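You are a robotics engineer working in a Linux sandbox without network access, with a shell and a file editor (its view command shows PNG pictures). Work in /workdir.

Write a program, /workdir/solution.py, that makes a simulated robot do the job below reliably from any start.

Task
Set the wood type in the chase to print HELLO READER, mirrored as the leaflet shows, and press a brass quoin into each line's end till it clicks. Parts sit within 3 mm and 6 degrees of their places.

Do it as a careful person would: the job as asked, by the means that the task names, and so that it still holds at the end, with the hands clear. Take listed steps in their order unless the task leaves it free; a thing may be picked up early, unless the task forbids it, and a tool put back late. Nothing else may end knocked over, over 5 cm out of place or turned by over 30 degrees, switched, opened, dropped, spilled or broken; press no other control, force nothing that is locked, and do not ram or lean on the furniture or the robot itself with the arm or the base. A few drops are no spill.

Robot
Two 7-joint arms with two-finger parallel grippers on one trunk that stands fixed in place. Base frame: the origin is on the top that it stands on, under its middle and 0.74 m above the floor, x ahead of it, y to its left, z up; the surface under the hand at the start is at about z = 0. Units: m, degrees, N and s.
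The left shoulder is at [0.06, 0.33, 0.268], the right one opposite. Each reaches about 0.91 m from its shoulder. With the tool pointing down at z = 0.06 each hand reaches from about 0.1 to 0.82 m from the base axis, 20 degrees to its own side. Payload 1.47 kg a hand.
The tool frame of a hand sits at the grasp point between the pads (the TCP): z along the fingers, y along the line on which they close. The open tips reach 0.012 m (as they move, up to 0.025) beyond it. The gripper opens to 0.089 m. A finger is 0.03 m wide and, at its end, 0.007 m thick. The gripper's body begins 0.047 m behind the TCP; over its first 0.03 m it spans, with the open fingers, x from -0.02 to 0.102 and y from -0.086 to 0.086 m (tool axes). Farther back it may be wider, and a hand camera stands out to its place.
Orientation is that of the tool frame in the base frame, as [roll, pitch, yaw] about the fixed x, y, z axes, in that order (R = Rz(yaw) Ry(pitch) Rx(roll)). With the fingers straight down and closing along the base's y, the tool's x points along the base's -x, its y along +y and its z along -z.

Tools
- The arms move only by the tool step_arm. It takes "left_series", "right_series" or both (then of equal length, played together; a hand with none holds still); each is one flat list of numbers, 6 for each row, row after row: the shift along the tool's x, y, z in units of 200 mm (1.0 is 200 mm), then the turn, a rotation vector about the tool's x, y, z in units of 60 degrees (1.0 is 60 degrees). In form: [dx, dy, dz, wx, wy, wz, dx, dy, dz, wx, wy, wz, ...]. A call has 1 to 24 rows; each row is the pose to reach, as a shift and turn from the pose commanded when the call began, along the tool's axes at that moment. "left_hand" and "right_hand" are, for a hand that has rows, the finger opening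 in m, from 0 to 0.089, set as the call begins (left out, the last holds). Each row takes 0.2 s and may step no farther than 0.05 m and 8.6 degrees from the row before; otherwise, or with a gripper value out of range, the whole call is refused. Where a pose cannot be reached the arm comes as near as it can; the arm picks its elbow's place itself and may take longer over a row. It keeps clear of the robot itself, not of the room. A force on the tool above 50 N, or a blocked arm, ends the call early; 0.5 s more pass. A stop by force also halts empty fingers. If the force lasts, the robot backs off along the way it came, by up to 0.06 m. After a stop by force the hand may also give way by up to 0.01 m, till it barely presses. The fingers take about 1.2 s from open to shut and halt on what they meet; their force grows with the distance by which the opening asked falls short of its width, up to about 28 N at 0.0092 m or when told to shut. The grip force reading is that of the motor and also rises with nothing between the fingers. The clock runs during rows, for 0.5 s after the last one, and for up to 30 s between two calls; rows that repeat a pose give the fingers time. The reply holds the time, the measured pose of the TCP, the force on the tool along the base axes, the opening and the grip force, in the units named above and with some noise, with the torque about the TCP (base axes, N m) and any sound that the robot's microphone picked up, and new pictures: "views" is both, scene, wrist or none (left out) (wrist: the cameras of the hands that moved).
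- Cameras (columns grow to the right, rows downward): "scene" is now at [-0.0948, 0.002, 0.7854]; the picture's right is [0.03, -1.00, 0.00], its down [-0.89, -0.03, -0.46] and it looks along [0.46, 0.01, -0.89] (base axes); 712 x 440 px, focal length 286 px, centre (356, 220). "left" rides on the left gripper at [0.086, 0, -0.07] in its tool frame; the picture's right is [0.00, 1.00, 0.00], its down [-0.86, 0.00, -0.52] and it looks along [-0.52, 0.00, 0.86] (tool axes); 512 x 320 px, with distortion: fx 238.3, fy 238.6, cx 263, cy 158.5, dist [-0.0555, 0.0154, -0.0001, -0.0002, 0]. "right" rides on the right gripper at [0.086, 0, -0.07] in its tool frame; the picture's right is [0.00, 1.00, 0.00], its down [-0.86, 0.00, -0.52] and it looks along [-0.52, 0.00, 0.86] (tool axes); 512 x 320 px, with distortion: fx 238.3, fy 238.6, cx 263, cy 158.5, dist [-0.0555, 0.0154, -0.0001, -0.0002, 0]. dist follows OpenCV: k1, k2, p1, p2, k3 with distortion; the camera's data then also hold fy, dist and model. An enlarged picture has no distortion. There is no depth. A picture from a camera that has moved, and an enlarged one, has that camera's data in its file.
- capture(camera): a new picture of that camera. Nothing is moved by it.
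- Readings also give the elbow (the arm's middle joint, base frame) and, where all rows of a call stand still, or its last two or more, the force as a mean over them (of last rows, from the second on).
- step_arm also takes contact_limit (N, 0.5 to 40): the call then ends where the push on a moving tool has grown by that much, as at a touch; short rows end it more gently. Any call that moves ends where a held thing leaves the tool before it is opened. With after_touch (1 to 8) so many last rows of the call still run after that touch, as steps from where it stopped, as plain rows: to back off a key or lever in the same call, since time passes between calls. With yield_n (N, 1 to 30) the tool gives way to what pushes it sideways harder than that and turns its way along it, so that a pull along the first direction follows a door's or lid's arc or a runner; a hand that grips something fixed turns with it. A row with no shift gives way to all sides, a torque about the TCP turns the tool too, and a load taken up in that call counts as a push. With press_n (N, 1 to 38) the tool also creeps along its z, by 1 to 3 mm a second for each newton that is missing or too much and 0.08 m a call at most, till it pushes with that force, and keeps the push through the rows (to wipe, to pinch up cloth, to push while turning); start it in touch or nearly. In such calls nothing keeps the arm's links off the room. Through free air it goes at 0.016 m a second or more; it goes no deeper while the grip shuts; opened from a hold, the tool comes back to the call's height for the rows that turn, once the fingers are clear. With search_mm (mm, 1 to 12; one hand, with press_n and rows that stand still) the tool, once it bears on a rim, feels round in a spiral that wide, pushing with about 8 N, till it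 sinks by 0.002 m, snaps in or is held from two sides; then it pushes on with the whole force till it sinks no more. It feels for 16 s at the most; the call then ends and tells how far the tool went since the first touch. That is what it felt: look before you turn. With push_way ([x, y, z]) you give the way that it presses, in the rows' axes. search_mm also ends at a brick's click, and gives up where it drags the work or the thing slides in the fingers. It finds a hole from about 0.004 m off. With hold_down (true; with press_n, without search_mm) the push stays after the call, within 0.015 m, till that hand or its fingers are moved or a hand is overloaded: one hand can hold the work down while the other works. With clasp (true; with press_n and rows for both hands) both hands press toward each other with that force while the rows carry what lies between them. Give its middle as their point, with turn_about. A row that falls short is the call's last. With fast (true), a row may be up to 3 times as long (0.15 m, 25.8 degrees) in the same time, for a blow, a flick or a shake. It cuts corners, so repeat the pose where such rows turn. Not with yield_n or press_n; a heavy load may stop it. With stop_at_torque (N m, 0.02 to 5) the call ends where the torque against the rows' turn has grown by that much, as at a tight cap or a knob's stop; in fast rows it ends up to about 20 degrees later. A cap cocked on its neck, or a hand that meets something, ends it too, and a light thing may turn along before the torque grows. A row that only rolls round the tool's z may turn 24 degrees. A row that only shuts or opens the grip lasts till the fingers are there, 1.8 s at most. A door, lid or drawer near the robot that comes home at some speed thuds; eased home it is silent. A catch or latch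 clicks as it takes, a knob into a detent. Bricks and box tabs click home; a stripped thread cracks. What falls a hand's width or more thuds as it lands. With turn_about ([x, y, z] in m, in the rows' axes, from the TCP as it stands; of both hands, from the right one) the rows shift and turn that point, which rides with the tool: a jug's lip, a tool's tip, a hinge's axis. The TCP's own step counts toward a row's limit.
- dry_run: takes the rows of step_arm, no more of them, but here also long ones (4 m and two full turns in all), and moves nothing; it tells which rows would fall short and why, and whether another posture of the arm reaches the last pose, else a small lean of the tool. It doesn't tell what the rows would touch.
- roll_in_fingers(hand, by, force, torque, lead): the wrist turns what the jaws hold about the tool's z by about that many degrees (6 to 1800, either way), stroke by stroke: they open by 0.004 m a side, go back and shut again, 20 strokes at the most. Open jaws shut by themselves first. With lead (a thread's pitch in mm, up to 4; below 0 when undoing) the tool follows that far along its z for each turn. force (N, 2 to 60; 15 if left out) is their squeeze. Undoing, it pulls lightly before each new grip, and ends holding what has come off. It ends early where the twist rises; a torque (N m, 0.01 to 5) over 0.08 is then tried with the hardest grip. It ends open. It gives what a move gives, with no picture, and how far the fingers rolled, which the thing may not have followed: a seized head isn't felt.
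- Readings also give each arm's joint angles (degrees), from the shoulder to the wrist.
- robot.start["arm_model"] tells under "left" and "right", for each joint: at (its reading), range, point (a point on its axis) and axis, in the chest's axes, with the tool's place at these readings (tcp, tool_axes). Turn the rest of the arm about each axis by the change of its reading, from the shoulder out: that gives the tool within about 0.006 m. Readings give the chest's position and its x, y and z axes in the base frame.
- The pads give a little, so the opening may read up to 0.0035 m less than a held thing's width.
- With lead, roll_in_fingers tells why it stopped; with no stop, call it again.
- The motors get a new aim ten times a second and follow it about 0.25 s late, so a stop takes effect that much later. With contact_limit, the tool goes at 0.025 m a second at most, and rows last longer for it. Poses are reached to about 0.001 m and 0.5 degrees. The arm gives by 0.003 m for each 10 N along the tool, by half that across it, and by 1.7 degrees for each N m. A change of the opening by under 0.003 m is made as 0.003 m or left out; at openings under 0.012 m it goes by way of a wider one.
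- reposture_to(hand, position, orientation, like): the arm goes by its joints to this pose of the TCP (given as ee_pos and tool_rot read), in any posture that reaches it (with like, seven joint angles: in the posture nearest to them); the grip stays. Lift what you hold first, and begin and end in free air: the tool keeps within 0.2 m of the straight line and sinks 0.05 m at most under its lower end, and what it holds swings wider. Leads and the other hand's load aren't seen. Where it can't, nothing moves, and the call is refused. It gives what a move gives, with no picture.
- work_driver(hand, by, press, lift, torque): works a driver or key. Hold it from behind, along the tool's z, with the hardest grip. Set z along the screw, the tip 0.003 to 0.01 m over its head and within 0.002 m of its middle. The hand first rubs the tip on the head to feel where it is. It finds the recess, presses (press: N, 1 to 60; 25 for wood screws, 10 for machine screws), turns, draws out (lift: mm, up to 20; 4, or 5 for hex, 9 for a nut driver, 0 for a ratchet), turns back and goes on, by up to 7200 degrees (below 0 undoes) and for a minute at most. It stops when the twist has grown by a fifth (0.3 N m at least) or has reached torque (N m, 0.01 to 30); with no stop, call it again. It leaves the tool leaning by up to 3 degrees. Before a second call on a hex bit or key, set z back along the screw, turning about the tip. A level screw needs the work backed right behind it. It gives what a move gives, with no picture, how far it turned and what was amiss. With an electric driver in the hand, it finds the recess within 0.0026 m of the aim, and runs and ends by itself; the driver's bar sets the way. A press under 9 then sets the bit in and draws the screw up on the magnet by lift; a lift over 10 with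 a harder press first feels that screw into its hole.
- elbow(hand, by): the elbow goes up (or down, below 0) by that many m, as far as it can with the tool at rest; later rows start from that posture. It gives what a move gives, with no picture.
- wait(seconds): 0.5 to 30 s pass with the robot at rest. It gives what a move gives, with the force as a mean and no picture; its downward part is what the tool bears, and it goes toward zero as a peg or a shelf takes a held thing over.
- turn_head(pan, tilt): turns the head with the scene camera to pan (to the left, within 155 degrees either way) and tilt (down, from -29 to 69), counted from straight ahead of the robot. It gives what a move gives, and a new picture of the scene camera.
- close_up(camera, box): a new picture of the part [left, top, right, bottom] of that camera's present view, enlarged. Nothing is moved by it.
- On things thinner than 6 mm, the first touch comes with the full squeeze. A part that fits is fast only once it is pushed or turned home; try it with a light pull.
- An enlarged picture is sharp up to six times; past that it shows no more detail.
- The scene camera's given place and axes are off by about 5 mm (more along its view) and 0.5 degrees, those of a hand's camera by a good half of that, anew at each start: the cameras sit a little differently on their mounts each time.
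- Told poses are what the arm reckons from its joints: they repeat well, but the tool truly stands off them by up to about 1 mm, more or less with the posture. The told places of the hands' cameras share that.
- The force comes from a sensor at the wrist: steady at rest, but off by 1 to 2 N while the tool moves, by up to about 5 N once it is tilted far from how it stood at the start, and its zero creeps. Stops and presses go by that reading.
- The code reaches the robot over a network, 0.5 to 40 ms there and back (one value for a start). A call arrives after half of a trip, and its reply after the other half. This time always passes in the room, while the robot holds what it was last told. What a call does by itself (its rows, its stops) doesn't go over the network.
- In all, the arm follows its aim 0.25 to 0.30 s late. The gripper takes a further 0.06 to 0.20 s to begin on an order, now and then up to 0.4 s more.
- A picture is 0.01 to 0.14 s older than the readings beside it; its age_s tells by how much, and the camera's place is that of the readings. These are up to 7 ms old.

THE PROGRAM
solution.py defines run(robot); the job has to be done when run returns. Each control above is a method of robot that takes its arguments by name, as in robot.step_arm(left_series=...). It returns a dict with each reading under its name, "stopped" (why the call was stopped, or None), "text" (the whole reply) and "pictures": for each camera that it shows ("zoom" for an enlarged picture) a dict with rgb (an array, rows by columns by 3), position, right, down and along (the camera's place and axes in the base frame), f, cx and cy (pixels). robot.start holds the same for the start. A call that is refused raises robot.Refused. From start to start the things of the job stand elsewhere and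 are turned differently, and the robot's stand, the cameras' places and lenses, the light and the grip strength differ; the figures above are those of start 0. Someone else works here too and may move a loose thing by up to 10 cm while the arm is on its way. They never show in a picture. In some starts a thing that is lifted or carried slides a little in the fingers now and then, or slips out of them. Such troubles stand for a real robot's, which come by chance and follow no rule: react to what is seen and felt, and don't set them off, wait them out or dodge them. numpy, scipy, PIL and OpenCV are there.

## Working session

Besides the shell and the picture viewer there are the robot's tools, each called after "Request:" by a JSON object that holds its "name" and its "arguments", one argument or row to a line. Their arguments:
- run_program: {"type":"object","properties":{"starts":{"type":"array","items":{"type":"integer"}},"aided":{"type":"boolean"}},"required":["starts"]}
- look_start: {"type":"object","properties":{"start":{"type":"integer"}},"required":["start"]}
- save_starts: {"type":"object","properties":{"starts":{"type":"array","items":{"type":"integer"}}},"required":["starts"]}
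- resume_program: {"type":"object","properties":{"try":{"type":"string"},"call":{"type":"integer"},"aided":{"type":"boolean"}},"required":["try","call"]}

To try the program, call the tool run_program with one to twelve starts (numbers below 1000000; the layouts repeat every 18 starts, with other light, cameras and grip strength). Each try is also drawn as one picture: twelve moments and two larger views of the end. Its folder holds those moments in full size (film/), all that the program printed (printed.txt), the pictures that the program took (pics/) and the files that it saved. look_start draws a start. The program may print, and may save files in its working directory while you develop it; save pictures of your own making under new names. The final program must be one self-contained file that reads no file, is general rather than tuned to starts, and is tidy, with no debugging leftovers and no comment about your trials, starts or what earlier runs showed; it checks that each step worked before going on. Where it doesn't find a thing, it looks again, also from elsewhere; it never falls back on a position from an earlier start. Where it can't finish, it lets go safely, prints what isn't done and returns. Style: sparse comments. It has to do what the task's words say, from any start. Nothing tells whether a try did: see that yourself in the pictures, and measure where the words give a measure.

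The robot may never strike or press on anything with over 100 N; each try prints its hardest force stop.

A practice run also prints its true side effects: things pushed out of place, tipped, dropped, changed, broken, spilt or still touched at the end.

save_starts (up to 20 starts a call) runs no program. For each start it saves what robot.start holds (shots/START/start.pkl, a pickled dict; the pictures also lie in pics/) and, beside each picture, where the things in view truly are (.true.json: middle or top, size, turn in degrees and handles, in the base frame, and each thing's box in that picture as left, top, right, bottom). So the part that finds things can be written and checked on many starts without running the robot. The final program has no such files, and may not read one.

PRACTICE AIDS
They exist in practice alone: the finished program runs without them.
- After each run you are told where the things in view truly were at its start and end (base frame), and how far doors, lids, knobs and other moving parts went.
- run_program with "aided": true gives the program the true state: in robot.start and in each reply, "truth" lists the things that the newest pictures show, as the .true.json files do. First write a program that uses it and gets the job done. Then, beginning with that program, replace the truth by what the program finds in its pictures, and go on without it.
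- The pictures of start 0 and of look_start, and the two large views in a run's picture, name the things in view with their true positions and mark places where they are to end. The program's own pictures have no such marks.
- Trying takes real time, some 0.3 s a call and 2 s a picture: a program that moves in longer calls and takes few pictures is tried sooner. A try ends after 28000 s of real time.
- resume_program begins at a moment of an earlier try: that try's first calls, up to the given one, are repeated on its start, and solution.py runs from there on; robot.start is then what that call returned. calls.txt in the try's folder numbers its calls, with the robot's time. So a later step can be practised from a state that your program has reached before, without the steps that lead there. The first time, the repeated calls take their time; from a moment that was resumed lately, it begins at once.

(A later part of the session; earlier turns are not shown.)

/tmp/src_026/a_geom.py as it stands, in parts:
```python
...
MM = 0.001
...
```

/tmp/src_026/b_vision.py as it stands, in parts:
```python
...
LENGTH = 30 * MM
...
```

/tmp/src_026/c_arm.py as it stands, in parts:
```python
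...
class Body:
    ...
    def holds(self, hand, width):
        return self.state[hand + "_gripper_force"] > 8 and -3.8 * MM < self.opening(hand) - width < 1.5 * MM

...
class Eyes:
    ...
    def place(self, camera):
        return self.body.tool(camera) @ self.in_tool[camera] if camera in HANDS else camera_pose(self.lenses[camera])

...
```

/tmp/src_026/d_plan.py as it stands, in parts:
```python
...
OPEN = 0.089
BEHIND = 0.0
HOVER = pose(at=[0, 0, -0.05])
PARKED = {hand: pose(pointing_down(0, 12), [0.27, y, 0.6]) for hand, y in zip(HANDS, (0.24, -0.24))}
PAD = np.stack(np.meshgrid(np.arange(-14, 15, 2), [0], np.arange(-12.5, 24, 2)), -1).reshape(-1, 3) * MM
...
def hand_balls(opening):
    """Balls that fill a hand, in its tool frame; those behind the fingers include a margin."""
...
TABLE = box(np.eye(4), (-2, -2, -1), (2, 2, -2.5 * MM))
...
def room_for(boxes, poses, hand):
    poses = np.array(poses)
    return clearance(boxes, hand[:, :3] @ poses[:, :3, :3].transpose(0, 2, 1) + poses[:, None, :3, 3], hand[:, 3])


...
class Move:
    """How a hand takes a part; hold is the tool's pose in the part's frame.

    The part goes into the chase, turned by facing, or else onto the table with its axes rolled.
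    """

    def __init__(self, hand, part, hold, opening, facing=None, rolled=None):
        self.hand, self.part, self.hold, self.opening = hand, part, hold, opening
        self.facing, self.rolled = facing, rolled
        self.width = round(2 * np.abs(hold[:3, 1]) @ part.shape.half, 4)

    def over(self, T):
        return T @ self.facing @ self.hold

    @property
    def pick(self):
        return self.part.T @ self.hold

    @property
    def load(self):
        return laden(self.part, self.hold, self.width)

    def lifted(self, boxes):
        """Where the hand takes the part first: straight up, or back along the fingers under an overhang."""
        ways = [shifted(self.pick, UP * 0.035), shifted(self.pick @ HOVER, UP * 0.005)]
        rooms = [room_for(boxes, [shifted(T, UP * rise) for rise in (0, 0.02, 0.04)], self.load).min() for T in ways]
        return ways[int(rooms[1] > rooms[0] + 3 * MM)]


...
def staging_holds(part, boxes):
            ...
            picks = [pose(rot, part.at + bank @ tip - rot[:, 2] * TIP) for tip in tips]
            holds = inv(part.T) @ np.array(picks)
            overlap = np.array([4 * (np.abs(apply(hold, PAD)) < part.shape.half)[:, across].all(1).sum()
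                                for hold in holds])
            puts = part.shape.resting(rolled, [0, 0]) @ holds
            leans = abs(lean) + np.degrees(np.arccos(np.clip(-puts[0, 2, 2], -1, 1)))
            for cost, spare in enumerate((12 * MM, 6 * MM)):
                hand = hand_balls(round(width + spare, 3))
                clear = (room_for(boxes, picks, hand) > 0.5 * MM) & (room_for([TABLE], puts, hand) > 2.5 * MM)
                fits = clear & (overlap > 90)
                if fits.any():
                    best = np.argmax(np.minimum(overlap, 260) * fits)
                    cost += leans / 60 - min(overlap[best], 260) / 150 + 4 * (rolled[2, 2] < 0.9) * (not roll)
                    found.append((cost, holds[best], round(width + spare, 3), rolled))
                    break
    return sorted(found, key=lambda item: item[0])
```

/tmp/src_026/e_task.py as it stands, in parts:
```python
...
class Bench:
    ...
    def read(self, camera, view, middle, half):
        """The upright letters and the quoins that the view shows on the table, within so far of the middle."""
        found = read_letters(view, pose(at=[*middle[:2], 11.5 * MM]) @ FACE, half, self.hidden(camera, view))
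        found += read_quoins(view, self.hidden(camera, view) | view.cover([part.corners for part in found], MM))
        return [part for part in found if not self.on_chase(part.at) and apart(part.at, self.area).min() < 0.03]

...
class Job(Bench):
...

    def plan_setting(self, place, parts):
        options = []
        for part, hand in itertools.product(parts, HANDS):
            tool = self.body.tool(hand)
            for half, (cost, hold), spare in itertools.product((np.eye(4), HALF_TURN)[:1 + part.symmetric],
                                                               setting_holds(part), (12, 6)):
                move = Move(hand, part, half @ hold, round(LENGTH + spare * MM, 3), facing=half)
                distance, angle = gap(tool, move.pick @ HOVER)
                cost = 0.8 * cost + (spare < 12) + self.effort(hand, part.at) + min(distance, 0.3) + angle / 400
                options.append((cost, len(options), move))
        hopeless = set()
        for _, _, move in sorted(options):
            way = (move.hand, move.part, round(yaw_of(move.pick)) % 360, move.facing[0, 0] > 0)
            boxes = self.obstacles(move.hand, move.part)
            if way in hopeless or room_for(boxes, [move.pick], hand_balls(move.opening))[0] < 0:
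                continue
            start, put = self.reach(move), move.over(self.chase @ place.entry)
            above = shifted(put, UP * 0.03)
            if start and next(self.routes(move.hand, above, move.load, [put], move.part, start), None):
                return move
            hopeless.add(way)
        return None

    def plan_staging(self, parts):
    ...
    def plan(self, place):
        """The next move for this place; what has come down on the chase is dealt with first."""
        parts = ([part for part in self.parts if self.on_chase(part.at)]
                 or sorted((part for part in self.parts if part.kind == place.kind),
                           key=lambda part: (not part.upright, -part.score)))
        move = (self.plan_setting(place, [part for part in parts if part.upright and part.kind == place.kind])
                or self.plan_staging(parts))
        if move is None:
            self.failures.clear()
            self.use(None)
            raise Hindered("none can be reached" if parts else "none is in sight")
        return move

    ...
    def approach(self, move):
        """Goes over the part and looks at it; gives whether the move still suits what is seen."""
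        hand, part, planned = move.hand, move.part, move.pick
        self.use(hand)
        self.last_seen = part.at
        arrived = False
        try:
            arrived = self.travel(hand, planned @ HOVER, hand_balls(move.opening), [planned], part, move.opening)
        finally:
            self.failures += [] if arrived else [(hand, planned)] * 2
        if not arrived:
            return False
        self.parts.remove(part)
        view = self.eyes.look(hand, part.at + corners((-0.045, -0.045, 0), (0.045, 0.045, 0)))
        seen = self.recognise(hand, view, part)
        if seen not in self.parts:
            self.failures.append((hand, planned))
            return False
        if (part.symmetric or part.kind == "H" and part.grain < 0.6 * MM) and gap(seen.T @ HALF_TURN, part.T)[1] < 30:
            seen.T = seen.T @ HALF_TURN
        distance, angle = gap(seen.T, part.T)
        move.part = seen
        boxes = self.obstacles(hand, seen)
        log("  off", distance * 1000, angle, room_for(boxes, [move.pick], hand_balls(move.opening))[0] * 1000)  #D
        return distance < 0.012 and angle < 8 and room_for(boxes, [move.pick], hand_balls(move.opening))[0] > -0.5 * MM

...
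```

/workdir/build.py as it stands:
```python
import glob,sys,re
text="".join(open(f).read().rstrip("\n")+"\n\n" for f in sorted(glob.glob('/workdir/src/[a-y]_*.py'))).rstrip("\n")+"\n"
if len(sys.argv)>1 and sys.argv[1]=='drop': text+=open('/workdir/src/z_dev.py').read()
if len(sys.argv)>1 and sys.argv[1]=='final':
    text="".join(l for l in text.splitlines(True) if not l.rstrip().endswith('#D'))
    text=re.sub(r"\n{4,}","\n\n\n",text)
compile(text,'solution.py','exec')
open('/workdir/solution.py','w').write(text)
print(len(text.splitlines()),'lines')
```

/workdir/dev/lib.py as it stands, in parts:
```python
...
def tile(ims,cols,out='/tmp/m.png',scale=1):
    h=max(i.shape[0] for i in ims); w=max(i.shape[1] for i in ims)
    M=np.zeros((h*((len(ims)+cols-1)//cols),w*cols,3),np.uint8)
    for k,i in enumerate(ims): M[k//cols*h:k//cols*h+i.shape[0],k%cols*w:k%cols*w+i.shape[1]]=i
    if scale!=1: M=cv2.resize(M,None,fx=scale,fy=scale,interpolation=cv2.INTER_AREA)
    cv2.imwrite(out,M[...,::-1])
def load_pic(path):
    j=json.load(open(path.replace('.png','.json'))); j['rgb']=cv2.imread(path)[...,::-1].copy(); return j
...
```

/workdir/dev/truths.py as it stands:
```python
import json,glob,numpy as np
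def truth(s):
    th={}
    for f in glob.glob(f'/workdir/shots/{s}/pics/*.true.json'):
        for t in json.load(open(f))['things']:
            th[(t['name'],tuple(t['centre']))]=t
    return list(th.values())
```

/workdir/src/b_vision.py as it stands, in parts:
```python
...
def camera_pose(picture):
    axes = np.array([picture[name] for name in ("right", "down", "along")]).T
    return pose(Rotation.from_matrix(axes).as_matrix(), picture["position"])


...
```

Request:
{"name": "run_program", "arguments": {
  "starts": [1008,1009,1011,1013,1014,1015,1016,1018,1024]
}}

```text
start 1008: the program ran to its end; ended at 530 s after 337 calls; force stops 0; side effects: none; picture: runs/026_start1008/film.png
truly, at the start (base frame, m): letter h block middle [0.407, 0.181, 0.012], turned -142.0 degrees; letter e block middle [0.352, -0.245, 0.012], turned 98.0 degrees; letter l block middle [0.298, 0.385, 0.012], turned 156.0 degrees; letter l block middle [0.206, -0.12, 0.012], turned 155.0 degrees; letter o block middle [0.162, 0.282, 0.012], turned -114.0 degrees; letter r block middle [0.355, -0.302, 0.012], turned 122.0 degrees; letter e block middle [0.444, 0.013, 0.012], turned 42.0 degrees; letter a block middle [0.18, -0.042, 0.012], turned -135.0 degrees; letter d block middle [0.178, 0.1, 0.012], turned 46.0 degrees; letter e block middle [0.368, -0.145, 0.012], turned -106.0 degrees; letter r block middle [0.233, 0.12, 0.012], turned 54.0 degrees; brass quoin middle [0.432, 0.068, 0.008], turned -172.0 degrees; brass quoin middle [0.302, -0.145, 0.008], turned -95.0 degrees; type leaflet middle [0.588, -0.02, 0.133], turned -92.0 degrees; letter p block middle [0.387, 0.245, 0.012], turned -89.0 degrees; teal pen blank middle [0.407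, -0.42, 0.087], turned -90.0 degrees
truly, at the end (base frame, m): letter h block middle [0.344, -0.03, 0.02], turned -90.0 degrees; letter e block middle [0.292, 0.049, 0.02], turned -90.0 degrees; letter l block middle [0.344, 0.033, 0.02], turned -90.0 degrees; letter l block middle [0.344, 0.013, 0.02], turned -90.0 degrees; letter o block middle [0.344, 0.055, 0.02], turned -90.0 degrees; letter r block middle [0.292, -0.047, 0.02], turned -90.0 degrees; letter e block middle [0.344, -0.007, 0.02], turned -90.0 degrees; letter a block middle [0.292, -0.001, 0.02], turned -90.0 degrees; letter d block middle [0.292, 0.026, 0.02], turned -90.0 degrees; letter e block middle [0.292, -0.025, 0.02], turned -90.0 degrees; letter r block middle [0.292, 0.071, 0.02], turned -90.0 degrees; brass quoin middle [0.292, 0.092, 0.018], turned 90.0 degrees; brass quoin middle [0.344, 0.077, 0.018], turned 90.0 degrees
Both lines are set and locked.

start 1009: the program ran to its end; ended at 483 s after 302 calls; force stops 0; side effects: none; picture: runs/026_start1009/film.png
truly, at the start (base frame, m): letter h block middle [0.375, 0.18, 0.012], turned 11.0 degrees; letter e block middle [0.387, -0.162, 0.012], turned -20.0 degrees; letter l block middle [0.181, 0.113, 0.012], turned 163.0 degrees; letter l block middle [0.297, -0.133, 0.012], turned 106.0 degrees; letter o block middle [0.441, -0.034, 0.012], turned -35.0 degrees; letter r block middle [0.144, -0.13, 0.012], turned -40.0 degrees; letter e block middle [0.194, 0.206, 0.012], turned -72.0 degrees; letter a block middle [0.389, -0.272, 0.012], turned 169.0 degrees; letter d block middle [0.458, 0.187, 0.012], turned -99.0 degrees; letter e block middle [0.175, 0.002, 0.012], turned -151.0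 degrees; letter r block middle [0.468, 0.111, 0.012], turned -150.0 degrees; brass quoin middle [0.169, 0.056, 0.008], turned 155.0 degrees; brass quoin middle [0.228, -0.025, 0.008], turned -85.0 degrees; type leaflet middle [0.632, 0.025, 0.133], turned -90.0 degrees; letter p block middle [0.387, 0.245, 0.012], turned -89.0 degrees; letter b block middle [0.253, 0.185, 0.012], turned -90.0 degrees
truly, at the end (base frame, m): letter h block middle [0.344, -0.03, 0.02], turned 90.0 degrees; letter e block middle [0.292, -0.025, 0.02], turned -90.0 degrees; letter l block middle [0.344, 0.033, 0.02], turned -90.0 degrees; letter l block middle [0.344, 0.014, 0.02], turned -90.0 degrees; letter o block middle [0.344, 0.055, 0.02], turned -90.0 degrees; letter r block middle [0.292, 0.071, 0.02], turned -90.0 degrees; letter e block middle [0.292, 0.049, 0.02], turned -90.0 degrees; letter a block middle [0.292, -0.001, 0.02], turned -90.0 degrees; letter d block middle [0.292, 0.026, 0.02], turned -90.0 degrees; letter e block middle [0.344, -0.007, 0.02], turned -90.0 degrees; letter r block middle [0.292, -0.047, 0.02], turned -90.0 degrees; brass quoin middle [0.344, 0.077, 0.018], turned 90.0 degrees; brass quoin middle [0.292, 0.092, 0.018], turned 90.0 degrees
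Both lines are set and locked.

start 1011: the program ran to its end; ended at 655 s after 401 calls; force stops 0; side effects: none; picture: runs/026_start1011/film.png
truly, at the start (base frame, m): letter h block middle [0.114, 0.108, 0.012], turned -53.0 degrees; letter e block middle [0.215, -0.281, 0.012], turned 158.0 degrees; letter l block middle [0.368, -0.039, 0.012], turned 100.0 degrees; letter l block middle [0.281, -0.419, 0.012], turned -161.0 degrees; letter o block middle [0.006, -0.147, 0.012], turned -109.0 degrees; letter r block middle [0.243, -0.232, 0.012], turned 103.0 degrees; letter e block middle [0.3, 0.038, 0.012], turned -175.0 degrees; letter a block middle [0.272, -0.294, 0.012], turned -128.0 degrees; letter d block middle [0.251, 0.141, 0.012], turned 73.0 degrees; letter e block middle [0.494, -0.174, 0.012], turned -88.0 degrees; letter r block middle [0.24, -0.045, 0.012], turned -88.0 degrees; brass quoin middle [0.426, -0.31, 0.008], turned 47.0 degrees; brass quoin middle [0.593, -0.348, 0.008], turned -106.0 degrees; letter f block middle [0.508, -0.433, 0.012], turned -50.0 degrees; type leaflet middle [0.632, -0.082, 0.133], turned -45.0 degrees; letter p block middle [0.242, 0.023, 0.012], turned -44.0 degrees
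truly, at the end (base frame, m): letter h block middle [0.406, -0.203, 0.02], turned 135.0 degrees; letter e block middle [0.314, -0.183, 0.02], turned -45.0 degrees; letter l block middle [0.375, -0.172, 0.02], turned -45.0 degrees; letter l block middle [0.361, -0.158, 0.02], turned -45.0 degrees; letter o block middle [0.346, -0.142, 0.02], turned -45.0 degrees; letter r block middle [0.298, -0.168, 0.02], turned -45.0 degrees; letter e block middle [0.365, -0.235, 0.02], turned -45.0 degrees; letter a block middle [0.348, -0.218, 0.02], turned -45.0 degrees; letter d block middle [0.33, -0.2, 0.02], turned -45.0 degrees; letter e block middle [0.389, -0.186, 0.02], turned -45.0 degrees; letter r block middle [0.381, -0.251, 0.02], turned -45.0 degrees; brass quoin middle [0.33, -0.127, 0.018], turned 135.0 degrees; brass quoin middle [0.283, -0.153, 0.018], turned 135.0 degrees
the E of READER: stopped on the way: stopped in row 9 (left hand): the held thing left the tool; the commanded pose is now the measured one
Both lines are set and locked.

start 1013: the program ran to its end; ended at 474 s after 304 calls; force stops 0; side effects: none; picture: runs/026_start1013/film.png
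truly, at the start (base frame, m): letter h block middle [0.211, 0.126, 0.012], turned 70.0 degrees; letter e block middle [0.389, -0.143, 0.012], turned -140.0 degrees; letter l block middle [0.43, -0.02, 0.012], turned 140.0 degrees; letter l block middle [0.213, -0.151, 0.012], turned -83.0 degrees; letter o block middle [0.192, 0.262, 0.012], turned -48.0 degrees; letter r block middle [0.209, 0.04, 0.012], turned -70.0 degrees; letter e block middle [0.397, 0.35, 0.012], turned -151.0 degrees; letter a block middle [0.472, -0.19, 0.012], turned 152.0 degrees; letter d block middle [0.301, 0.205, 0.012], turned -167.0 degrees; letter e block middle [0.419, -0.222, 0.012], turned -77.0 degrees; letter r block middle [0.416, 0.143, 0.012], turned 172.0 degrees; brass quoin middle [0.43, 0.042, 0.008], turned 170.0 degrees; brass quoin middle [0.339, -0.194, 0.008], turned 72.0 degrees; letter f block middle [0.253, -0.265, 0.012], turned -95.0 degrees; teal pen blank middle [0.407, -0.42, 0.087], turned -90.0 degrees; type leaflet middle [0.593, 0.112, 0.133], turned -91.0 degrees
truly, at the end (base frame, m): letter h block middle [0.344, -0.03, 0.02], turned 90.0 degrees; letter e block middle [0.292, -0.025, 0.02], turned -90.0 degrees; letter l block middle [0.344, 0.033, 0.02], turned -89.0 degrees; letter l block middle [0.344, 0.014, 0.02], turned -89.0 degrees; letter o block middle [0.344, 0.056, 0.02], turned 90.0 degrees; letter r block middle [0.292, -0.047, 0.02], turned -90.0 degrees; letter e block middle [0.292, 0.049, 0.02], turned -89.0 degrees; letter a block middle [0.292, -0.001, 0.02], turned -90.0 degrees; letter d block middle [0.292, 0.026, 0.02], turned -90.0 degrees; letter e block middle [0.344, -0.007, 0.02], turned -90.0 degrees; letter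 r block middle [0.292, 0.071, 0.02], turned -90.0 degrees; brass quoin middle [0.292, 0.092, 0.018], turned 90.0 degrees; brass quoin middle [0.344, 0.077, 0.018], turned 90.0 degrees
Both lines are set and locked.

start 1014: the program ran to its end; ended at 474 s after 324 calls; force stops 0; side effects: none; picture: runs/026_start1014/film.png
truly, at the start (base frame, m): letter h block middle [0.189, 0.282, 0.012], turned -63.0 degrees; letter e block middle [0.451, 0.073, 0.012], turned 44.0 degrees; letter l block middle [0.189, 0.097, 0.012], turned 155.0 degrees; letter l block middle [0.112, 0.109, 0.012], turned 170.0 degrees; letter o block middle [0.408, 0.137, 0.012], turned 102.0 degrees; letter r block middle [0.185, 0.219, 0.012], turned 75.0 degrees; letter e block middle [0.531, 0.386, 0.012], turned -59.0 degrees; letter a block middle [0.199, -0.072, 0.012], turned -19.0 degrees; letter d block middle [0.377, 0.492, 0.012], turned -176.0 degrees; letter e block middle [0.33, -0.137, 0.012], turned 117.0 degrees; letter r block middle [0.429, 0.204, 0.012], turned -67.0 degrees; brass quoin middle [0.404, -0.05, 0.008], turned 79.0 degrees; brass quoin middle [0.486, 0.132, 0.008], turned -25.0 degrees; letter p block middle [0.387, 0.345, 0.012], turned -89.0 degrees; letter b block middle [0.253, 0.285, 0.012], turned -90.0 degrees; type leaflet middle [0.628, 0.115, 0.133], turned -91.0 degrees
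truly, at the end (base frame, m): letter h block middle [0.344, 0.07, 0.02], turned -90.0 degrees; letter e block middle [0.292, 0.075, 0.02], turned -90.0 degrees; letter l block middle [0.344, 0.113, 0.02], turned -90.0 degrees; letter l block middle [0.344, 0.133, 0.02], turned -90.0 degrees; letter o block middle [0.344, 0.155, 0.02], turned -90.0 degrees; letter r block middle [0.292, 0.053, 0.02], turned -90.0 degrees; letter e block middle [0.292, 0.149, 0.02], turned -90.0 degrees; letter a block middle [0.292, 0.099, 0.02], turned -90.0 degrees; letter d block middle [0.292, 0.126, 0.02], turned -90.0 degrees; letter e block middle [0.344, 0.093, 0.02], turned -90.0 degrees; letter r block middle [0.292, 0.171, 0.02], turned -90.0 degrees; brass quoin middle [0.344, 0.177, 0.018], turned 90.0 degrees; brass quoin middle [0.292, 0.192, 0.018], turned 90.0 degrees
the O of HELLO: the fingers met something
the O of HELLO: the fingers met something
the O of HELLO: the fingers met something
Both lines are set and locked.

start 1015: the program ran to its end; ended at 492 s after 326 calls; force stops 0; side effects: none; picture: runs/026_start1015/film.png
truly, at the start (base frame, m): letter h block middle [0.422, 0.142, 0.012], turned -28.0 degrees; letter e block middle [0.352, -0.172, 0.012], turned -7.0 degrees; letter l block middle [0.177, 0.073, 0.012], turned -92.0 degrees; letter l block middle [0.486, -0.197, 0.012], turned -102.0 degrees; letter o block middle [0.325, 0.171, 0.012], turned 9.0 degrees; letter r block middle [0.4, -0.079, 0.012], turned -139.0 degrees; letter e block middle [0.336, 0.262, 0.012], turned -144.0 degrees; letter a block middle [0.42, 0.045, 0.012], turned -140.0 degrees; letter d block middle [0.316, 0.359, 0.012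], turned -65.0 degrees; letter e block middle [0.397, -0.245, 0.012], turned 59.0 degrees; letter r block middle [0.152, 0.331, 0.012], turned 84.0 degrees; brass quoin middle [0.102, -0.051, 0.008], turned 52.0 degrees; brass quoin middle [0.546, -0.218, 0.008], turned 145.0 degrees; type leaflet middle [0.571, 0.11, 0.133], turned -88.0 degrees; letter p block middle [0.387, 0.245, 0.012], turned -89.0 degrees; teal pen blank middle [0.407, -0.42, 0.087], turned -90.0 degrees
truly, at the end (base frame, m): letter h block middle [0.344, -0.03, 0.02], turned -90.0 degrees; letter e block middle [0.292, -0.025, 0.02], turned -90.0 degrees; letter l block middle [0.344, 0.033, 0.02], turned -90.0 degrees; letter l block middle [0.344, 0.013, 0.02], turned -90.0 degrees; letter o block middle [0.344, 0.055, 0.02], turned -90.0 degrees; letter r block middle [0.292, -0.047, 0.02], turned -90.0 degrees; letter e block middle [0.292, 0.049, 0.02], turned -90.0 degrees; letter a block middle [0.292, -0.001, 0.02], turned -90.0 degrees; letter d block middle [0.292, 0.026, 0.02], turned -90.0 degrees; letter e block middle [0.344, -0.007, 0.02], turned -90.0 degrees; letter r block middle [0.292, 0.071, 0.02], turned -90.0 degrees; brass quoin middle [0.344, 0.077, 0.018], turned 90.0 degrees; brass quoin middle [0.292, 0.092, 0.018], turned 90.0 degrees
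Both lines are set and locked.

start 1016: the program ran to its end; ended at 581 s after 371 calls; force stops 0; side effects: none; picture: runs/026_start1016/film.png
truly, at the start (base frame, m): letter h block middle [0.384, 0.253, 0.012], turned -94.0 degrees; letter e block middle [0.318, 0.224, 0.012], turned 162.0 degrees; letter l block middle [0.219, 0.105, 0.012], turned 152.0 degrees; letter l block middle [0.328, -0.202, 0.012], turned 101.0 degrees; letter o block middle [0.188, 0.048, 0.012], turned -150.0 degrees; letter r block middle [0.125, 0.046, 0.012], turned 22.0 degrees; letter e block middle [0.093, 0.226, 0.012], turned -55.0 degrees; letter a block middle [0.432, -0.039, 0.012], turned -106.0 degrees; letter d block middle [0.454, 0.031, 0.012], turned -126.0 degrees; letter e block middle [0.455, -0.263, 0.012], turned -177.0 degrees; letter r block middle [0.16, 0.133, 0.012], turned 115.0 degrees; brass quoin middle [0.211, -0.112, 0.008], turned -19.0 degrees; brass quoin middle [0.298, -0.122, 0.008], turned -44.0 degrees; letter b block middle [0.253, 0.235, 0.012], turned -90.0 degrees; letter p block middle [0.387, 0.295, 0.012], turned -89.0 degrees; letter f block middle [0.253, -0.215, 0.012], turned -95.0 degrees
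truly, at the end (base frame, m): letter h block middle [0.344, 0.02, 0.02], turned -90.0 degrees; letter e block middle [0.344, 0.043, 0.02], turned -90.0 degrees; letter l block middle [0.344, 0.083, 0.02], turned -90.0 degrees; letter l block middle [0.344, 0.064, 0.02], turned -90.0 degrees; letter o block middle [0.344, 0.106, 0.02], turned -90.0 degrees; letter r block middle [0.292, 0.121, 0.02], turned -90.0 degrees; letter e block middle [0.292, 0.099, 0.02], turned -90.0 degrees; letter a block middle [0.292, 0.049, 0.02], turned -90.0 degrees; letter d block middle [0.292, 0.076, 0.02], turned -90.0 degrees; letter e block middle [0.292, 0.025, 0.02], turned -90.0 degrees; letter r block middle [0.292, 0.003, 0.02], turned -90.0 degrees; brass quoin middle [0.344, 0.127, 0.018], turned 90.0 degrees; brass quoin middle [0.292, 0.142, 0.018], turned 90.0 degrees
the L of HELLO: the fingers met something
the L of HELLO: the fingers met something
the L of HELLO: the fingers met something
the L of HELLO: the fingers met something
Both lines are set and locked.

start 1018: the program ran to its end; ended at 495 s after 304 calls; force stops 0; side effects: none; picture: runs/026_start1018/film.png
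truly, at the start (base frame, m): letter h block middle [0.163, 0.137, 0.012], turned 31.0 degrees; letter e block middle [0.436, -0.198, 0.012], turned 7.0 degrees; letter l block middle [0.341, 0.25, 0.012], turned -178.0 degrees; letter l block middle [0.346, -0.17, 0.012], turned 6.0 degrees; letter o block middle [0.223, -0.047, 0.012], turned 133.0 degrees; letter r block middle [0.44, -0.126, 0.012], turned 49.0 degrees; letter e block middle [0.188, 0.066, 0.012], turned -116.0 degrees; letter a block middle [0.363, 0.194, 0.012], turned 126.0 degrees; letter d block middle [0.421, 0.12, 0.012], turned 76.0 degrees; letter e block middle [0.199, -0.104, 0.012], turned -83.0 degrees; letter r block middle [0.194, 0.232, 0.012], turned -4.0 degrees; brass quoin middle [0.193, 0.004, 0.008], turned 69.0 degrees; brass quoin middle [0.413, -0.07, 0.008], turned -16.0 degrees; type leaflet middle [0.597, -0.002, 0.133], turned -94.0 degrees; letter p block middle [0.387, 0.245, 0.012], turned -89.0 degrees; teal pen blank middle [0.407, -0.42, 0.087], turned -90.0 degrees
truly, at the end (base frame, m): letter h block middle [0.344, -0.03, 0.02], turned 90.0 degrees; letter e block middle [0.292, 0.049, 0.02], turned -90.0 degrees; letter l block middle [0.344, 0.033, 0.02], turned -90.0 degrees; letter l block middle [0.344, 0.013, 0.02], turned -90.0 degrees; letter o block middle [0.344, 0.055, 0.02], turned 90.0 degrees; letter r block middle [0.292, -0.047, 0.02], turned -90.0 degrees; letter e block middle [0.292, -0.025, 0.02], turned -90.0 degrees; letter a block middle [0.292, -0.001, 0.02], turned -90.0 degrees; letter d block middle [0.292, 0.026, 0.02], turned -90.0 degrees; letter e block middle [0.344, -0.007, 0.02], turned -90.0 degrees; letter r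 block middle [0.292, 0.071, 0.02], turned -90.0 degrees; brass quoin middle [0.292, 0.092, 0.018], turned 90.0 degrees; brass quoin middle [0.344, 0.077, 0.018], turned 90.0 degrees
Both lines are set and locked.

start 1024: the program ran to its end; ended at 566 s after 363 calls; force stops 0; side effects: none; picture: runs/026_start1024/film.png
truly, at the start (base frame, m): letter h block middle [0.095, -0.037, 0.012], turned 127.0 degrees; letter e block middle [0.609, -0.386, 0.012], turned -152.0 degrees; letter l block middle [0.174, -0.033, 0.012], turned -176.0 degrees; letter l block middle [0.494, -0.284, 0.012], turned -113.0 degrees; letter o block middle [0.274, -0.269, 0.012], turned -87.0 degrees; letter r block middle [0.281, -0.338, 0.012], turned -96.0 degrees; letter e block middle [0.235, -0.147, 0.012], turned -46.0 degrees; letter a block middle [0.295, -0.038, 0.012], turned -173.0 degrees; letter d block middle [0.183, -0.201, 0.012], turned 9.0 degrees; letter e block middle [0.595, -0.279, 0.012], turned 109.0 degrees; letter r block middle [0.491, -0.159, 0.012], turned 41.0 degrees; brass quoin middle [0.419, -0.371, 0.008], turned -12.0 degrees; brass quoin middle [0.425, -0.113, 0.008], turned -145.0 degrees; type leaflet middle [0.539, 0.003, 0.133], turned -51.0 degrees; letter f block middle [0.508, -0.433, 0.012], turned -50.0 degrees; blue ball bead middle [0.58, -0.497, 0.016], turned -45.0 degrees
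truly, at the end (base frame, m): letter h block middle [0.406, -0.203, 0.02], turned -45.0 degrees; letter e block middle [0.313, -0.183, 0.02], turned -45.0 degrees; letter l block middle [0.375, -0.171, 0.02], turned -45.0 degrees; letter l block middle [0.361, -0.158, 0.02], turned -45.0 degrees; letter o block middle [0.346, -0.142, 0.02], turned -45.0 degrees; letter r block middle [0.381, -0.251, 0.02], turned -45.0 degrees; letter e block middle [0.389, -0.186, 0.02], turned -45.0 degrees; letter a block middle [0.348, -0.218, 0.02], turned -45.0 degrees; letter d block middle [0.33, -0.2, 0.02], turned -45.0 degrees; letter e block middle [0.366, -0.235, 0.02], turned -45.0 degrees; letter r block middle [0.298, -0.167, 0.02], turned -45.0 degrees; brass quoin middle [0.33, -0.127, 0.018], turned 134.0 degrees; brass quoin middle [0.283, -0.153, 0.018], turned 135.0 degrees
the O of HELLO: the grip missed
Both lines are set and locked.
```

```bash
cd /workdir; ls runs/026_start1016 runs/026_start1016/pics | head -70 | tr '\n' ' '; echo; cat runs/026_start1016/printed.txt; sed -n 60,150p runs/026_start1016/calls.txt | awk '{printf "%s %s %s | ", $1,$2,$4}'
```

```text
runs/026_start1016: calls.txt film film.png pics printed.txt solution.py  runs/026_start1016/pics: 000_left.json 000_left.png 000_right.json 000_right.png 000_scene.json 000_scene.png 013_zoom.json 013_zoom.png 014_zoom.json 014_zoom.png 015_zoom.json 015_zoom.png 016_zoom.json 016_zoom.png 020_zoom.json 020_zoom.png 024_zoom.json 024_zoom.png 027_zoom.json 027_zoom.png 035_zoom.json 035_zoom.png 038_zoom.json 038_zoom.png 042_zoom.json 042_zoom.png 047_zoom.json 047_zoom.png 048_zoom.json 048_zoom.png 050_zoom.json 050_zoom.png 051_zoom.json 051_zoom.png 052_zoom.json 052_zoom.png 053_zoom.json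 053_zoom.png 054_zoom.json 054_zoom.png 055_zoom.json 055_zoom.png 056_zoom.json 056_zoom.png 057_zoom.json 057_zoom.png 058_zoom.json 058_zoom.png 059_zoom.json 059_zoom.png 060_zoom.json 060_zoom.png 062_zoom.json 062_zoom.png 063_zoom.json 063_zoom.png 067_zoom.json 067_zoom.png 070_zoom.json 070_zoom.png 077_zoom.json 
the L of HELLO: the fingers met something
the L of HELLO: the fingers met something
the L of HELLO: the fingers met something
the L of HELLO: the fingers met something
Both lines are set and locked.
60 89.2 step_arm | 61 90.6 step_arm | 62 91.8 step_arm | 63 91.8 dry_run | 64 94.2 step_arm | 65 94.2 close_up | 66 96.7 step_arm | 67 98.9 step_arm | 68 100.5 step_arm | 69 102.1 step_arm | 70 102.1 close_up | 71 102.2 dry_run | 72 105.2 step_arm | 73 105.3 close_up | 74 108.1 step_arm | 75 109.5 step_arm | 76 110.7 step_arm | 77 110.8 dry_run | 78 116.2 step_arm | 79 119.9 step_arm | 80 120.0 close_up | 81 122.5 step_arm | 82 124.9 step_arm | 83 125.9 step_arm | 84 127.5 step_arm | 85 127.5 close_up | 86 127.7 dry_run | 87 129.8 step_arm | 88 129.9 close_up | 89 132.7 step_arm | 90 134.1 step_arm | 91 135.3 step_arm | 92 135.3 dry_run | 93 140.7 step_arm | 94 142.1 step_arm | 95 142.1 close_up | 96 144.6 step_arm | 97 146.6 step_arm | 98 147.8 step_arm | 99 149.3 step_arm | 100 149.3 close_up | 101 149.5 dry_run | 102 154.7 step_arm | 103 159.5 step_arm | 104 159.5 close_up | 105 162.6 step_arm | 106 164.0 step_arm | 107 164.5 dry_run | 108 165.7 step_arm | 109 165.7 close_up | 110 166.0 dry_run | 111 171.2 step_arm | 112 172.5 step_arm | 113 172.6 close_up | 114 175.7 step_arm | 115 177.0 step_arm | 116 177.1 dry_run | 117 178.5 step_arm | 118 178.5 close_up | 119 178.9 dry_run | 120 182.3 step_arm | 121 182.5 dry_run | 122 188.1 step_arm | 123 188.9 step_arm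 | 124 188.9 close_up | 125 192.0 step_arm | 126 193.4 step_arm | 127 193.4 dry_run | 128 194.8 step_arm | 129 194.8 close_up | 130 195.2 dry_run | 131 200.4 step_arm | 132 201.7 step_arm | 133 201.8 close_up | 134 204.9 step_arm | 135 206.2 step_arm | 136 206.3 dry_run | 137 208.2 step_arm | 138 208.3 close_up | 139 210.1 dry_run | 140 213.7 step_arm | 141 213.7 close_up | 142 216.6 step_arm | 143 218.0 step_arm | 144 219.2 step_arm | 145 220.1 dry_run | 146 222.3 step_arm | 147 224.6 step_arm | 148 225.8 step_arm | 149 227.4 step_arm | 150 227.5 dry_run | 
```

View /workdir/runs/026_start1016/film.png

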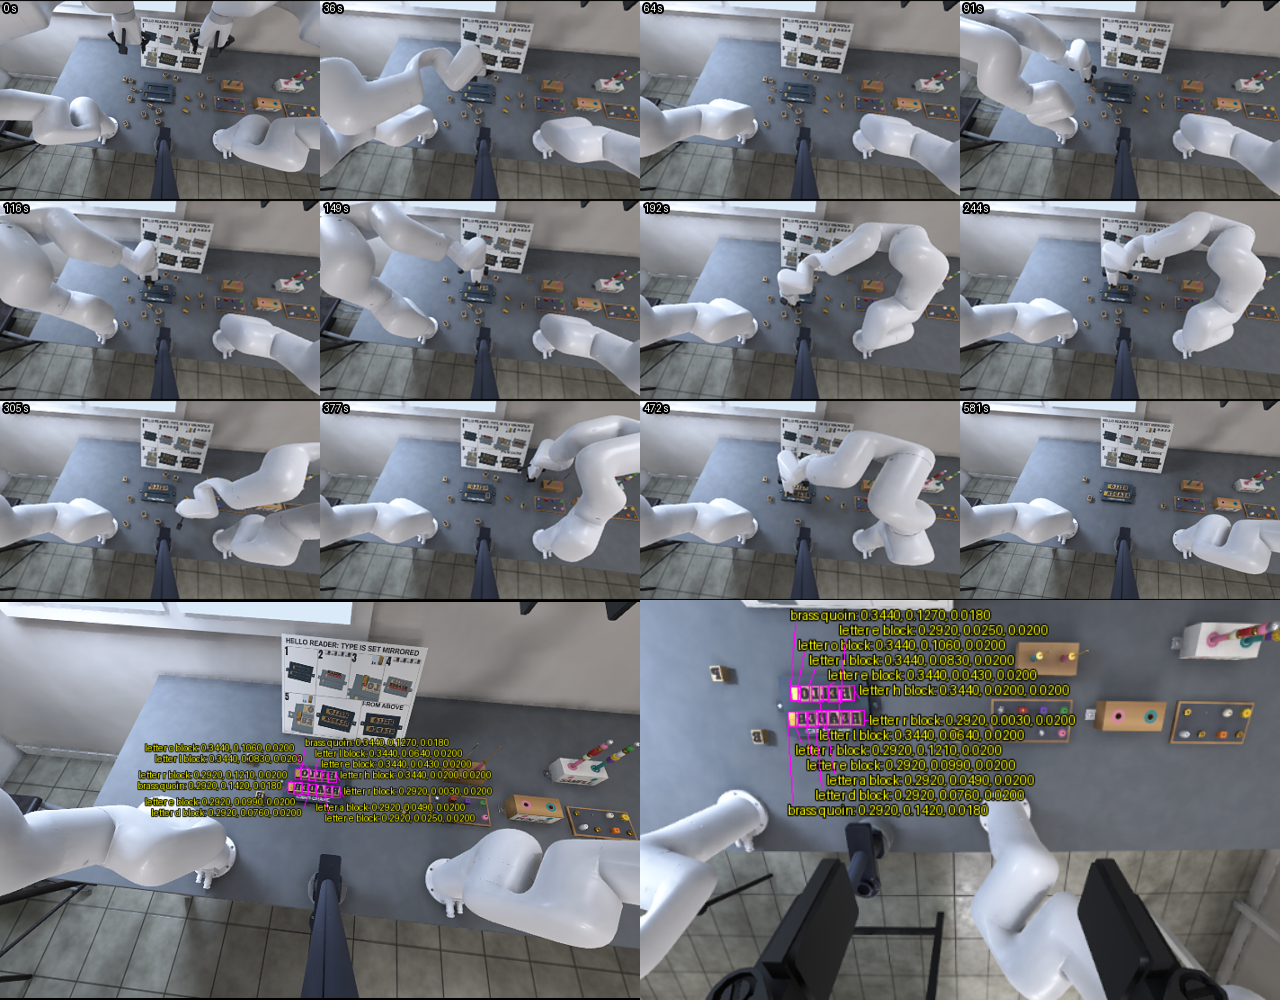

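```bash
cd /workdir/dev; ls ../runs/026_start1016/pics | grep png | tr '\n' ' ' | cut -c380-700; python - <<'EOF'
from lib import *
fs=sorted(glob.glob('/workdir/runs/026_start1016/pics/*_zoom.png'))
fs=[f for f in fs if 103<=int(f.split('/')[-1][:3])<=145][:9]
ims=[]
for f in fs:
    p=load_pic(f); im=p['rgb'].copy(); cv2.putText(im,f.split('/')[-1][:3]+' '+str(np.round(p['position'],3)),(5,20),0,0.6,(0,255,0),2); ims.append(im)
tile(ims,3,scale=0.7)
EOF
```

```text
070_zoom.png 077_zoom.png 084_zoom.png 087_zoom.png 096_zoom.png 102_zoom.png 106_zoom.png 114_zoom.png 120_zoom.png 125_zoom.png 130_zoom.png 135_zoom.png 140_zoom.png 147_zoom.png 153_zoom.png 157_zoom.png 163_zoom.png 166_zoom.png 179_zoom.png 187_zoom.png 192_zoom.png 197_zoom.png 205_zoom.png 210_zoom.png 214_zoom.
```

View /tmp/m.png

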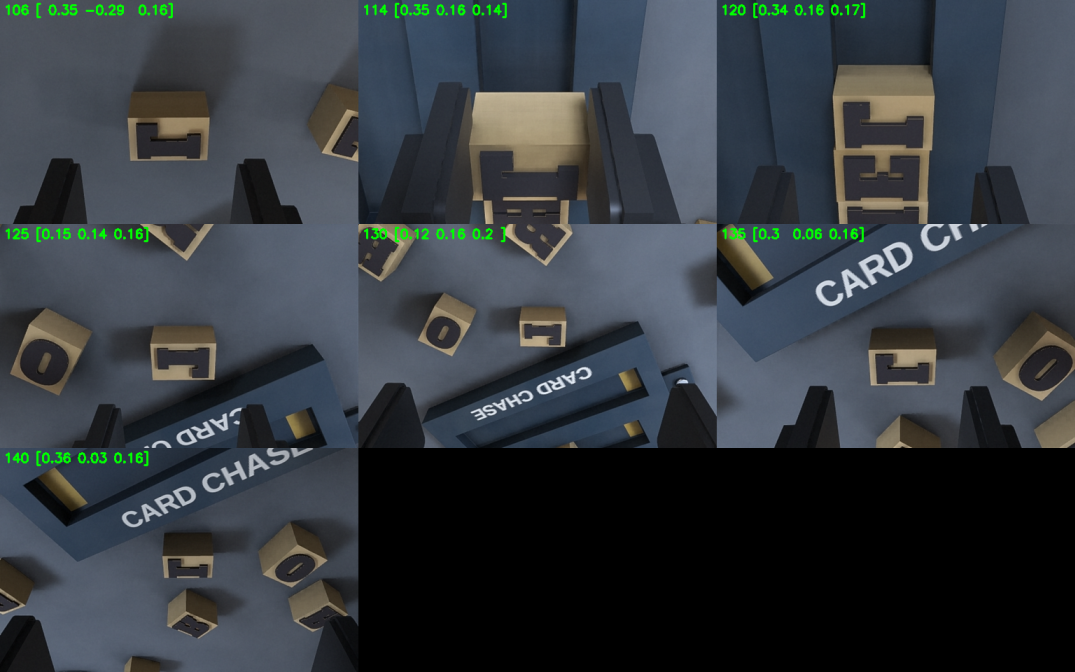

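```bash
cd /workdir; python - <<'EOF'
def sub(f,a,b):
    f='src/'+f; t=open(f).read(); assert t.count(a)==1,(f,a,t.count(a)); open(f,'w').write(t.replace(a,b))
D,E='d_plan.py','e_task.py'
sub(D,'''BEHIND = 0.0
''','''BEHIND = 0.0
AMPLE = 2 * MM
''')
sub(D,'''    The part goes into the chase, turned by facing, or else onto the table with its axes rolled.
    """

    def __init__(self, hand, part, hold, opening, facing=None, rolled=None):
        self.hand, self.part, self.hold, self.opening = hand, part, hold, opening
''','''    The part goes into the chase, turned by facing, or else onto the table with its axes rolled.
    """

    def __init__(self, hand, part, hold, opening, facing=None, rolled=None, margin=0.0):
        self.hand, self.part, self.hold, self.opening, self.margin = hand, part, hold, opening, margin
''')
sub(D,'''                clear = (room_for(boxes, picks, hand) > 0.5 * MM) & (room_for([TABLE], puts, hand) > 2.5 * MM)
                fits = clear & (overlap > 90)
                if fits.any():
                    best = np.argmax(np.minimum(overlap, 260) * fits)
                    cost += leans / 60 - min(overlap[best], 260) / 150 + 4 * (rolled[2, 2] < 0.9) * (not roll)
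                    found.append((cost, holds[best], round(width + spare, 3), rolled))
                    break
''','''                rooms = np.minimum(room_for(boxes, picks, hand), AMPLE)
                fits = (overlap > 90) & (rooms > 0.5 * MM) & (room_for([TABLE], puts, hand) > 2.5 * MM)
                if fits.any():
                    merit = np.minimum(overlap, 260) / 150 + 1.6 * rooms / AMPLE
                    best = np.argmax(merit * fits)
                    cost += leans / 60 - merit[best] + 4 * (rolled[2, 2] < 0.9) * (not roll)
                    found.append((cost, holds[best], round(width + spare, 3), rolled))
                    if rooms[best] == AMPLE:
                        break
''')
sub(E,'''    def plan_setting(self, place, parts):''','''    def plan_setting(self, place, parts, margin):''')
sub(E,'''round(LENGTH + spare * MM, 3), facing=half)''','''round(LENGTH + spare * MM, 3), facing=half, margin=margin)''')
sub(E,'''hand_balls(move.opening))[0] < 0:
                continue
            start, put''','''hand_balls(move.opening))[0] < margin:
                continue
            start, put''')
sub(E,'''        move = (self.plan_setting(place, [part for part in parts if part.upright and part.kind == place.kind])
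                or self.plan_staging(parts))''','''        ready = [part for part in parts if part.upright and part.kind == place.kind]
        move = self.plan_setting(place, ready, AMPLE) or self.plan_staging(parts) or self.plan_setting(place, ready, 0)''')
sub(E,'''        return distance < 0.012 and angle < 8 and room_for(boxes, [move.pick], hand_balls(move.opening))[0] > -0.5 * MM''',
'''        room = room_for(boxes, [move.pick], hand_balls(move.opening))[0]
        return distance < 0.012 and angle < 8 and room > move.margin - 0.5 * MM''')
EOF
python build.py; cd dev;  (OYAW=42 timeout 550 python plan_test.py 11 9 0 1 2 3 4 5 6 2>&1 | grep -v "leap\|mock" > /tmp/pt1.txt &) ; timeout 550 python plan_test.py 7 8 10 12 13 14 15 16 17 | grep -v mock; sleep 20; cat /tmp/pt1.txt; grep -h "  off" ../runs/02[345]*/trace.txt | awk '{print int($NF*2)/2}' | sort -n | uniq -c | head -12
```

```text
2010 lines
7 l[90, 0, 270] r[270, 0, 90] Hr Er Lr Lr Or qr*-10 (7s) qr*0 ql*-20 ^13 (7s) ql Rl El Al Dl El Rr*-20 Rr qr*-20 ^13 (8s) qr | 42s calls 199 sim 368
8 l[89, -1, 269] r[269, -1, 89] Hl El Ll Ll*0 Ll Ol ql*-20 ql Rl Er Ar Dr Er*-10 Er Rr qr*-20 ^13 (6s) qr | 20s calls 188 sim 360
the H of HELLO: the fingers met something
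10 l[90, 0, 270] r[270, 0, 90] Hl Hl El Ll Ll Ol*0 Ol ql*-20 (7s) ql Rl El Al Dl El Rr qr*-20 qr | 29s calls 188 sim 374
12 l[89, -1, 269] r[269, 89, 169] Hl NOWAY Er Lr Lr Or*-10 Or ql*-20n ql Rl*0 Rl Er Al Dl Er Rr*0 Rr qr*0 qr*-20 qr | 22s calls 222 sim 452
13 l[90, 0, -90] r[-90, 0, 90] Hl El Ll Ll Ol qr*-20 (7s) qr Rr Er Ar Dl El*0 El Rl ql*-20 ql | 23s calls 184 sim 355
14 l[90, 0, 270] r[270, 0, 90] Hr Er Lr Lr Or ql*-20 ^13 ql Rl El Al Dl Er Rr qr*-20 ^13 (13s) qr | 27s calls 176 sim 349
15 l[134, 44, -46] r[-46, 44, 134] Hl ^13 El Ll Ll*-10 Ll Ol ^13 qr*-20 (6s) qr Rr Er Ar Drn El*-10 El Rl qr*-20 qr | 25s calls 201 sim 414
the O of HELLO: the fingers met something
16 l[134, 44, -46] r[-46, 44, 134] Hl*-10 Hl El Ll Lr Or Or ql*-28 ql Rl Er Ar Dl Er Rr qr*0 qr*-20 qr*-0 qr | 28s calls 217 sim 440
17 l[90, 0, 270] r[270, 0, 90] Hl El Ll Ll Ol ql*-20 (5s) ql Rl El Al Dl Er*0 Er Rr ql*0 ql*-20 ^13 ql | 21s calls 188 sim 354
11 l[135, 45, -45] r[-45, 135, 215] Hr Er Lr Lr Or*54 ^13 ^14 (12s) Ol ql*-20 (6s) ql Rl ^13 El Al Dl El Rr qr*-20 qr | 34s calls 197 sim 405
9 l[90, 0, -90] r[-90, 0, 90] Hl El Ll Lr Or ql*54 ql Rl El Al Dl El Rr*-20 Rr qr*-20 qr | 26s calls 188 sim 369
0 l[90, 0, -90] r[-90, 0, 90] Hl El Ll Ll Or*-10 Or qr*0 qr*-20 ^13 qr Rr Er Ar Dr Er Rr*0 Rr ql*-20 (12s) ql | 29s calls 204 sim 418
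1 l[90, 0, 270] r[270, 0, 90] Hl El Ll Ll Ol ql*-20 ^22 (8s) ql Rl El Ar Dr Er Rr ^13 qr*0 qr*-20 (11s) qr | 35s calls 186 sim 356
2 l[135, 45, -45] r[-45, 45, 135] Hl Er Lr Lrn Or qr*-20 qr Rr Er Ar Dr Er*0 Er Rl qr*-20 qr | 17s calls 180 sim 344
3 l[135, 45, -45] r[-45, 45, 135] Hl El ^13 Ll Lr Ol*0 (6s) Ol qr*-20 qr Rr Er Al Dl Eln Rl qr*-20 qr | 28s calls 189 sim 383
4 l[90, 0, 270] r[270, 0, 90] Hr Er Lr Lrn Or ql*0 ql*-20 ql Rl El Ar Dr Er Rr qr*-20 ^13 (7s) qr | 22s calls 180 sim 341
5 l[90, 0, -90] r[-90, 0, 90] Hl El Ll Ll Or qr*0 qr*-20 qr Rr Er Ar Dr Er Rr qr*-20 ql | 15s calls 182 sim 352
6 l[90, 0, 270] r[270, 0, 90] Hr Er Lr Lr Or*0 Or qr*-20 qr Rr Er Ar Dl El Rl NOWAY qr*-20 qr | 14s calls 182 sim 348
      1 -4.5
      1 -4
      1 -0.5
      5 0
     11 0.5
      6 1
      5 1.5
      4 2
      9 2.5
     41 3
      9 3.5
      1 4.5
```

```bash
cd /workdir; python build.py drop
```

```text
2044 lines
```

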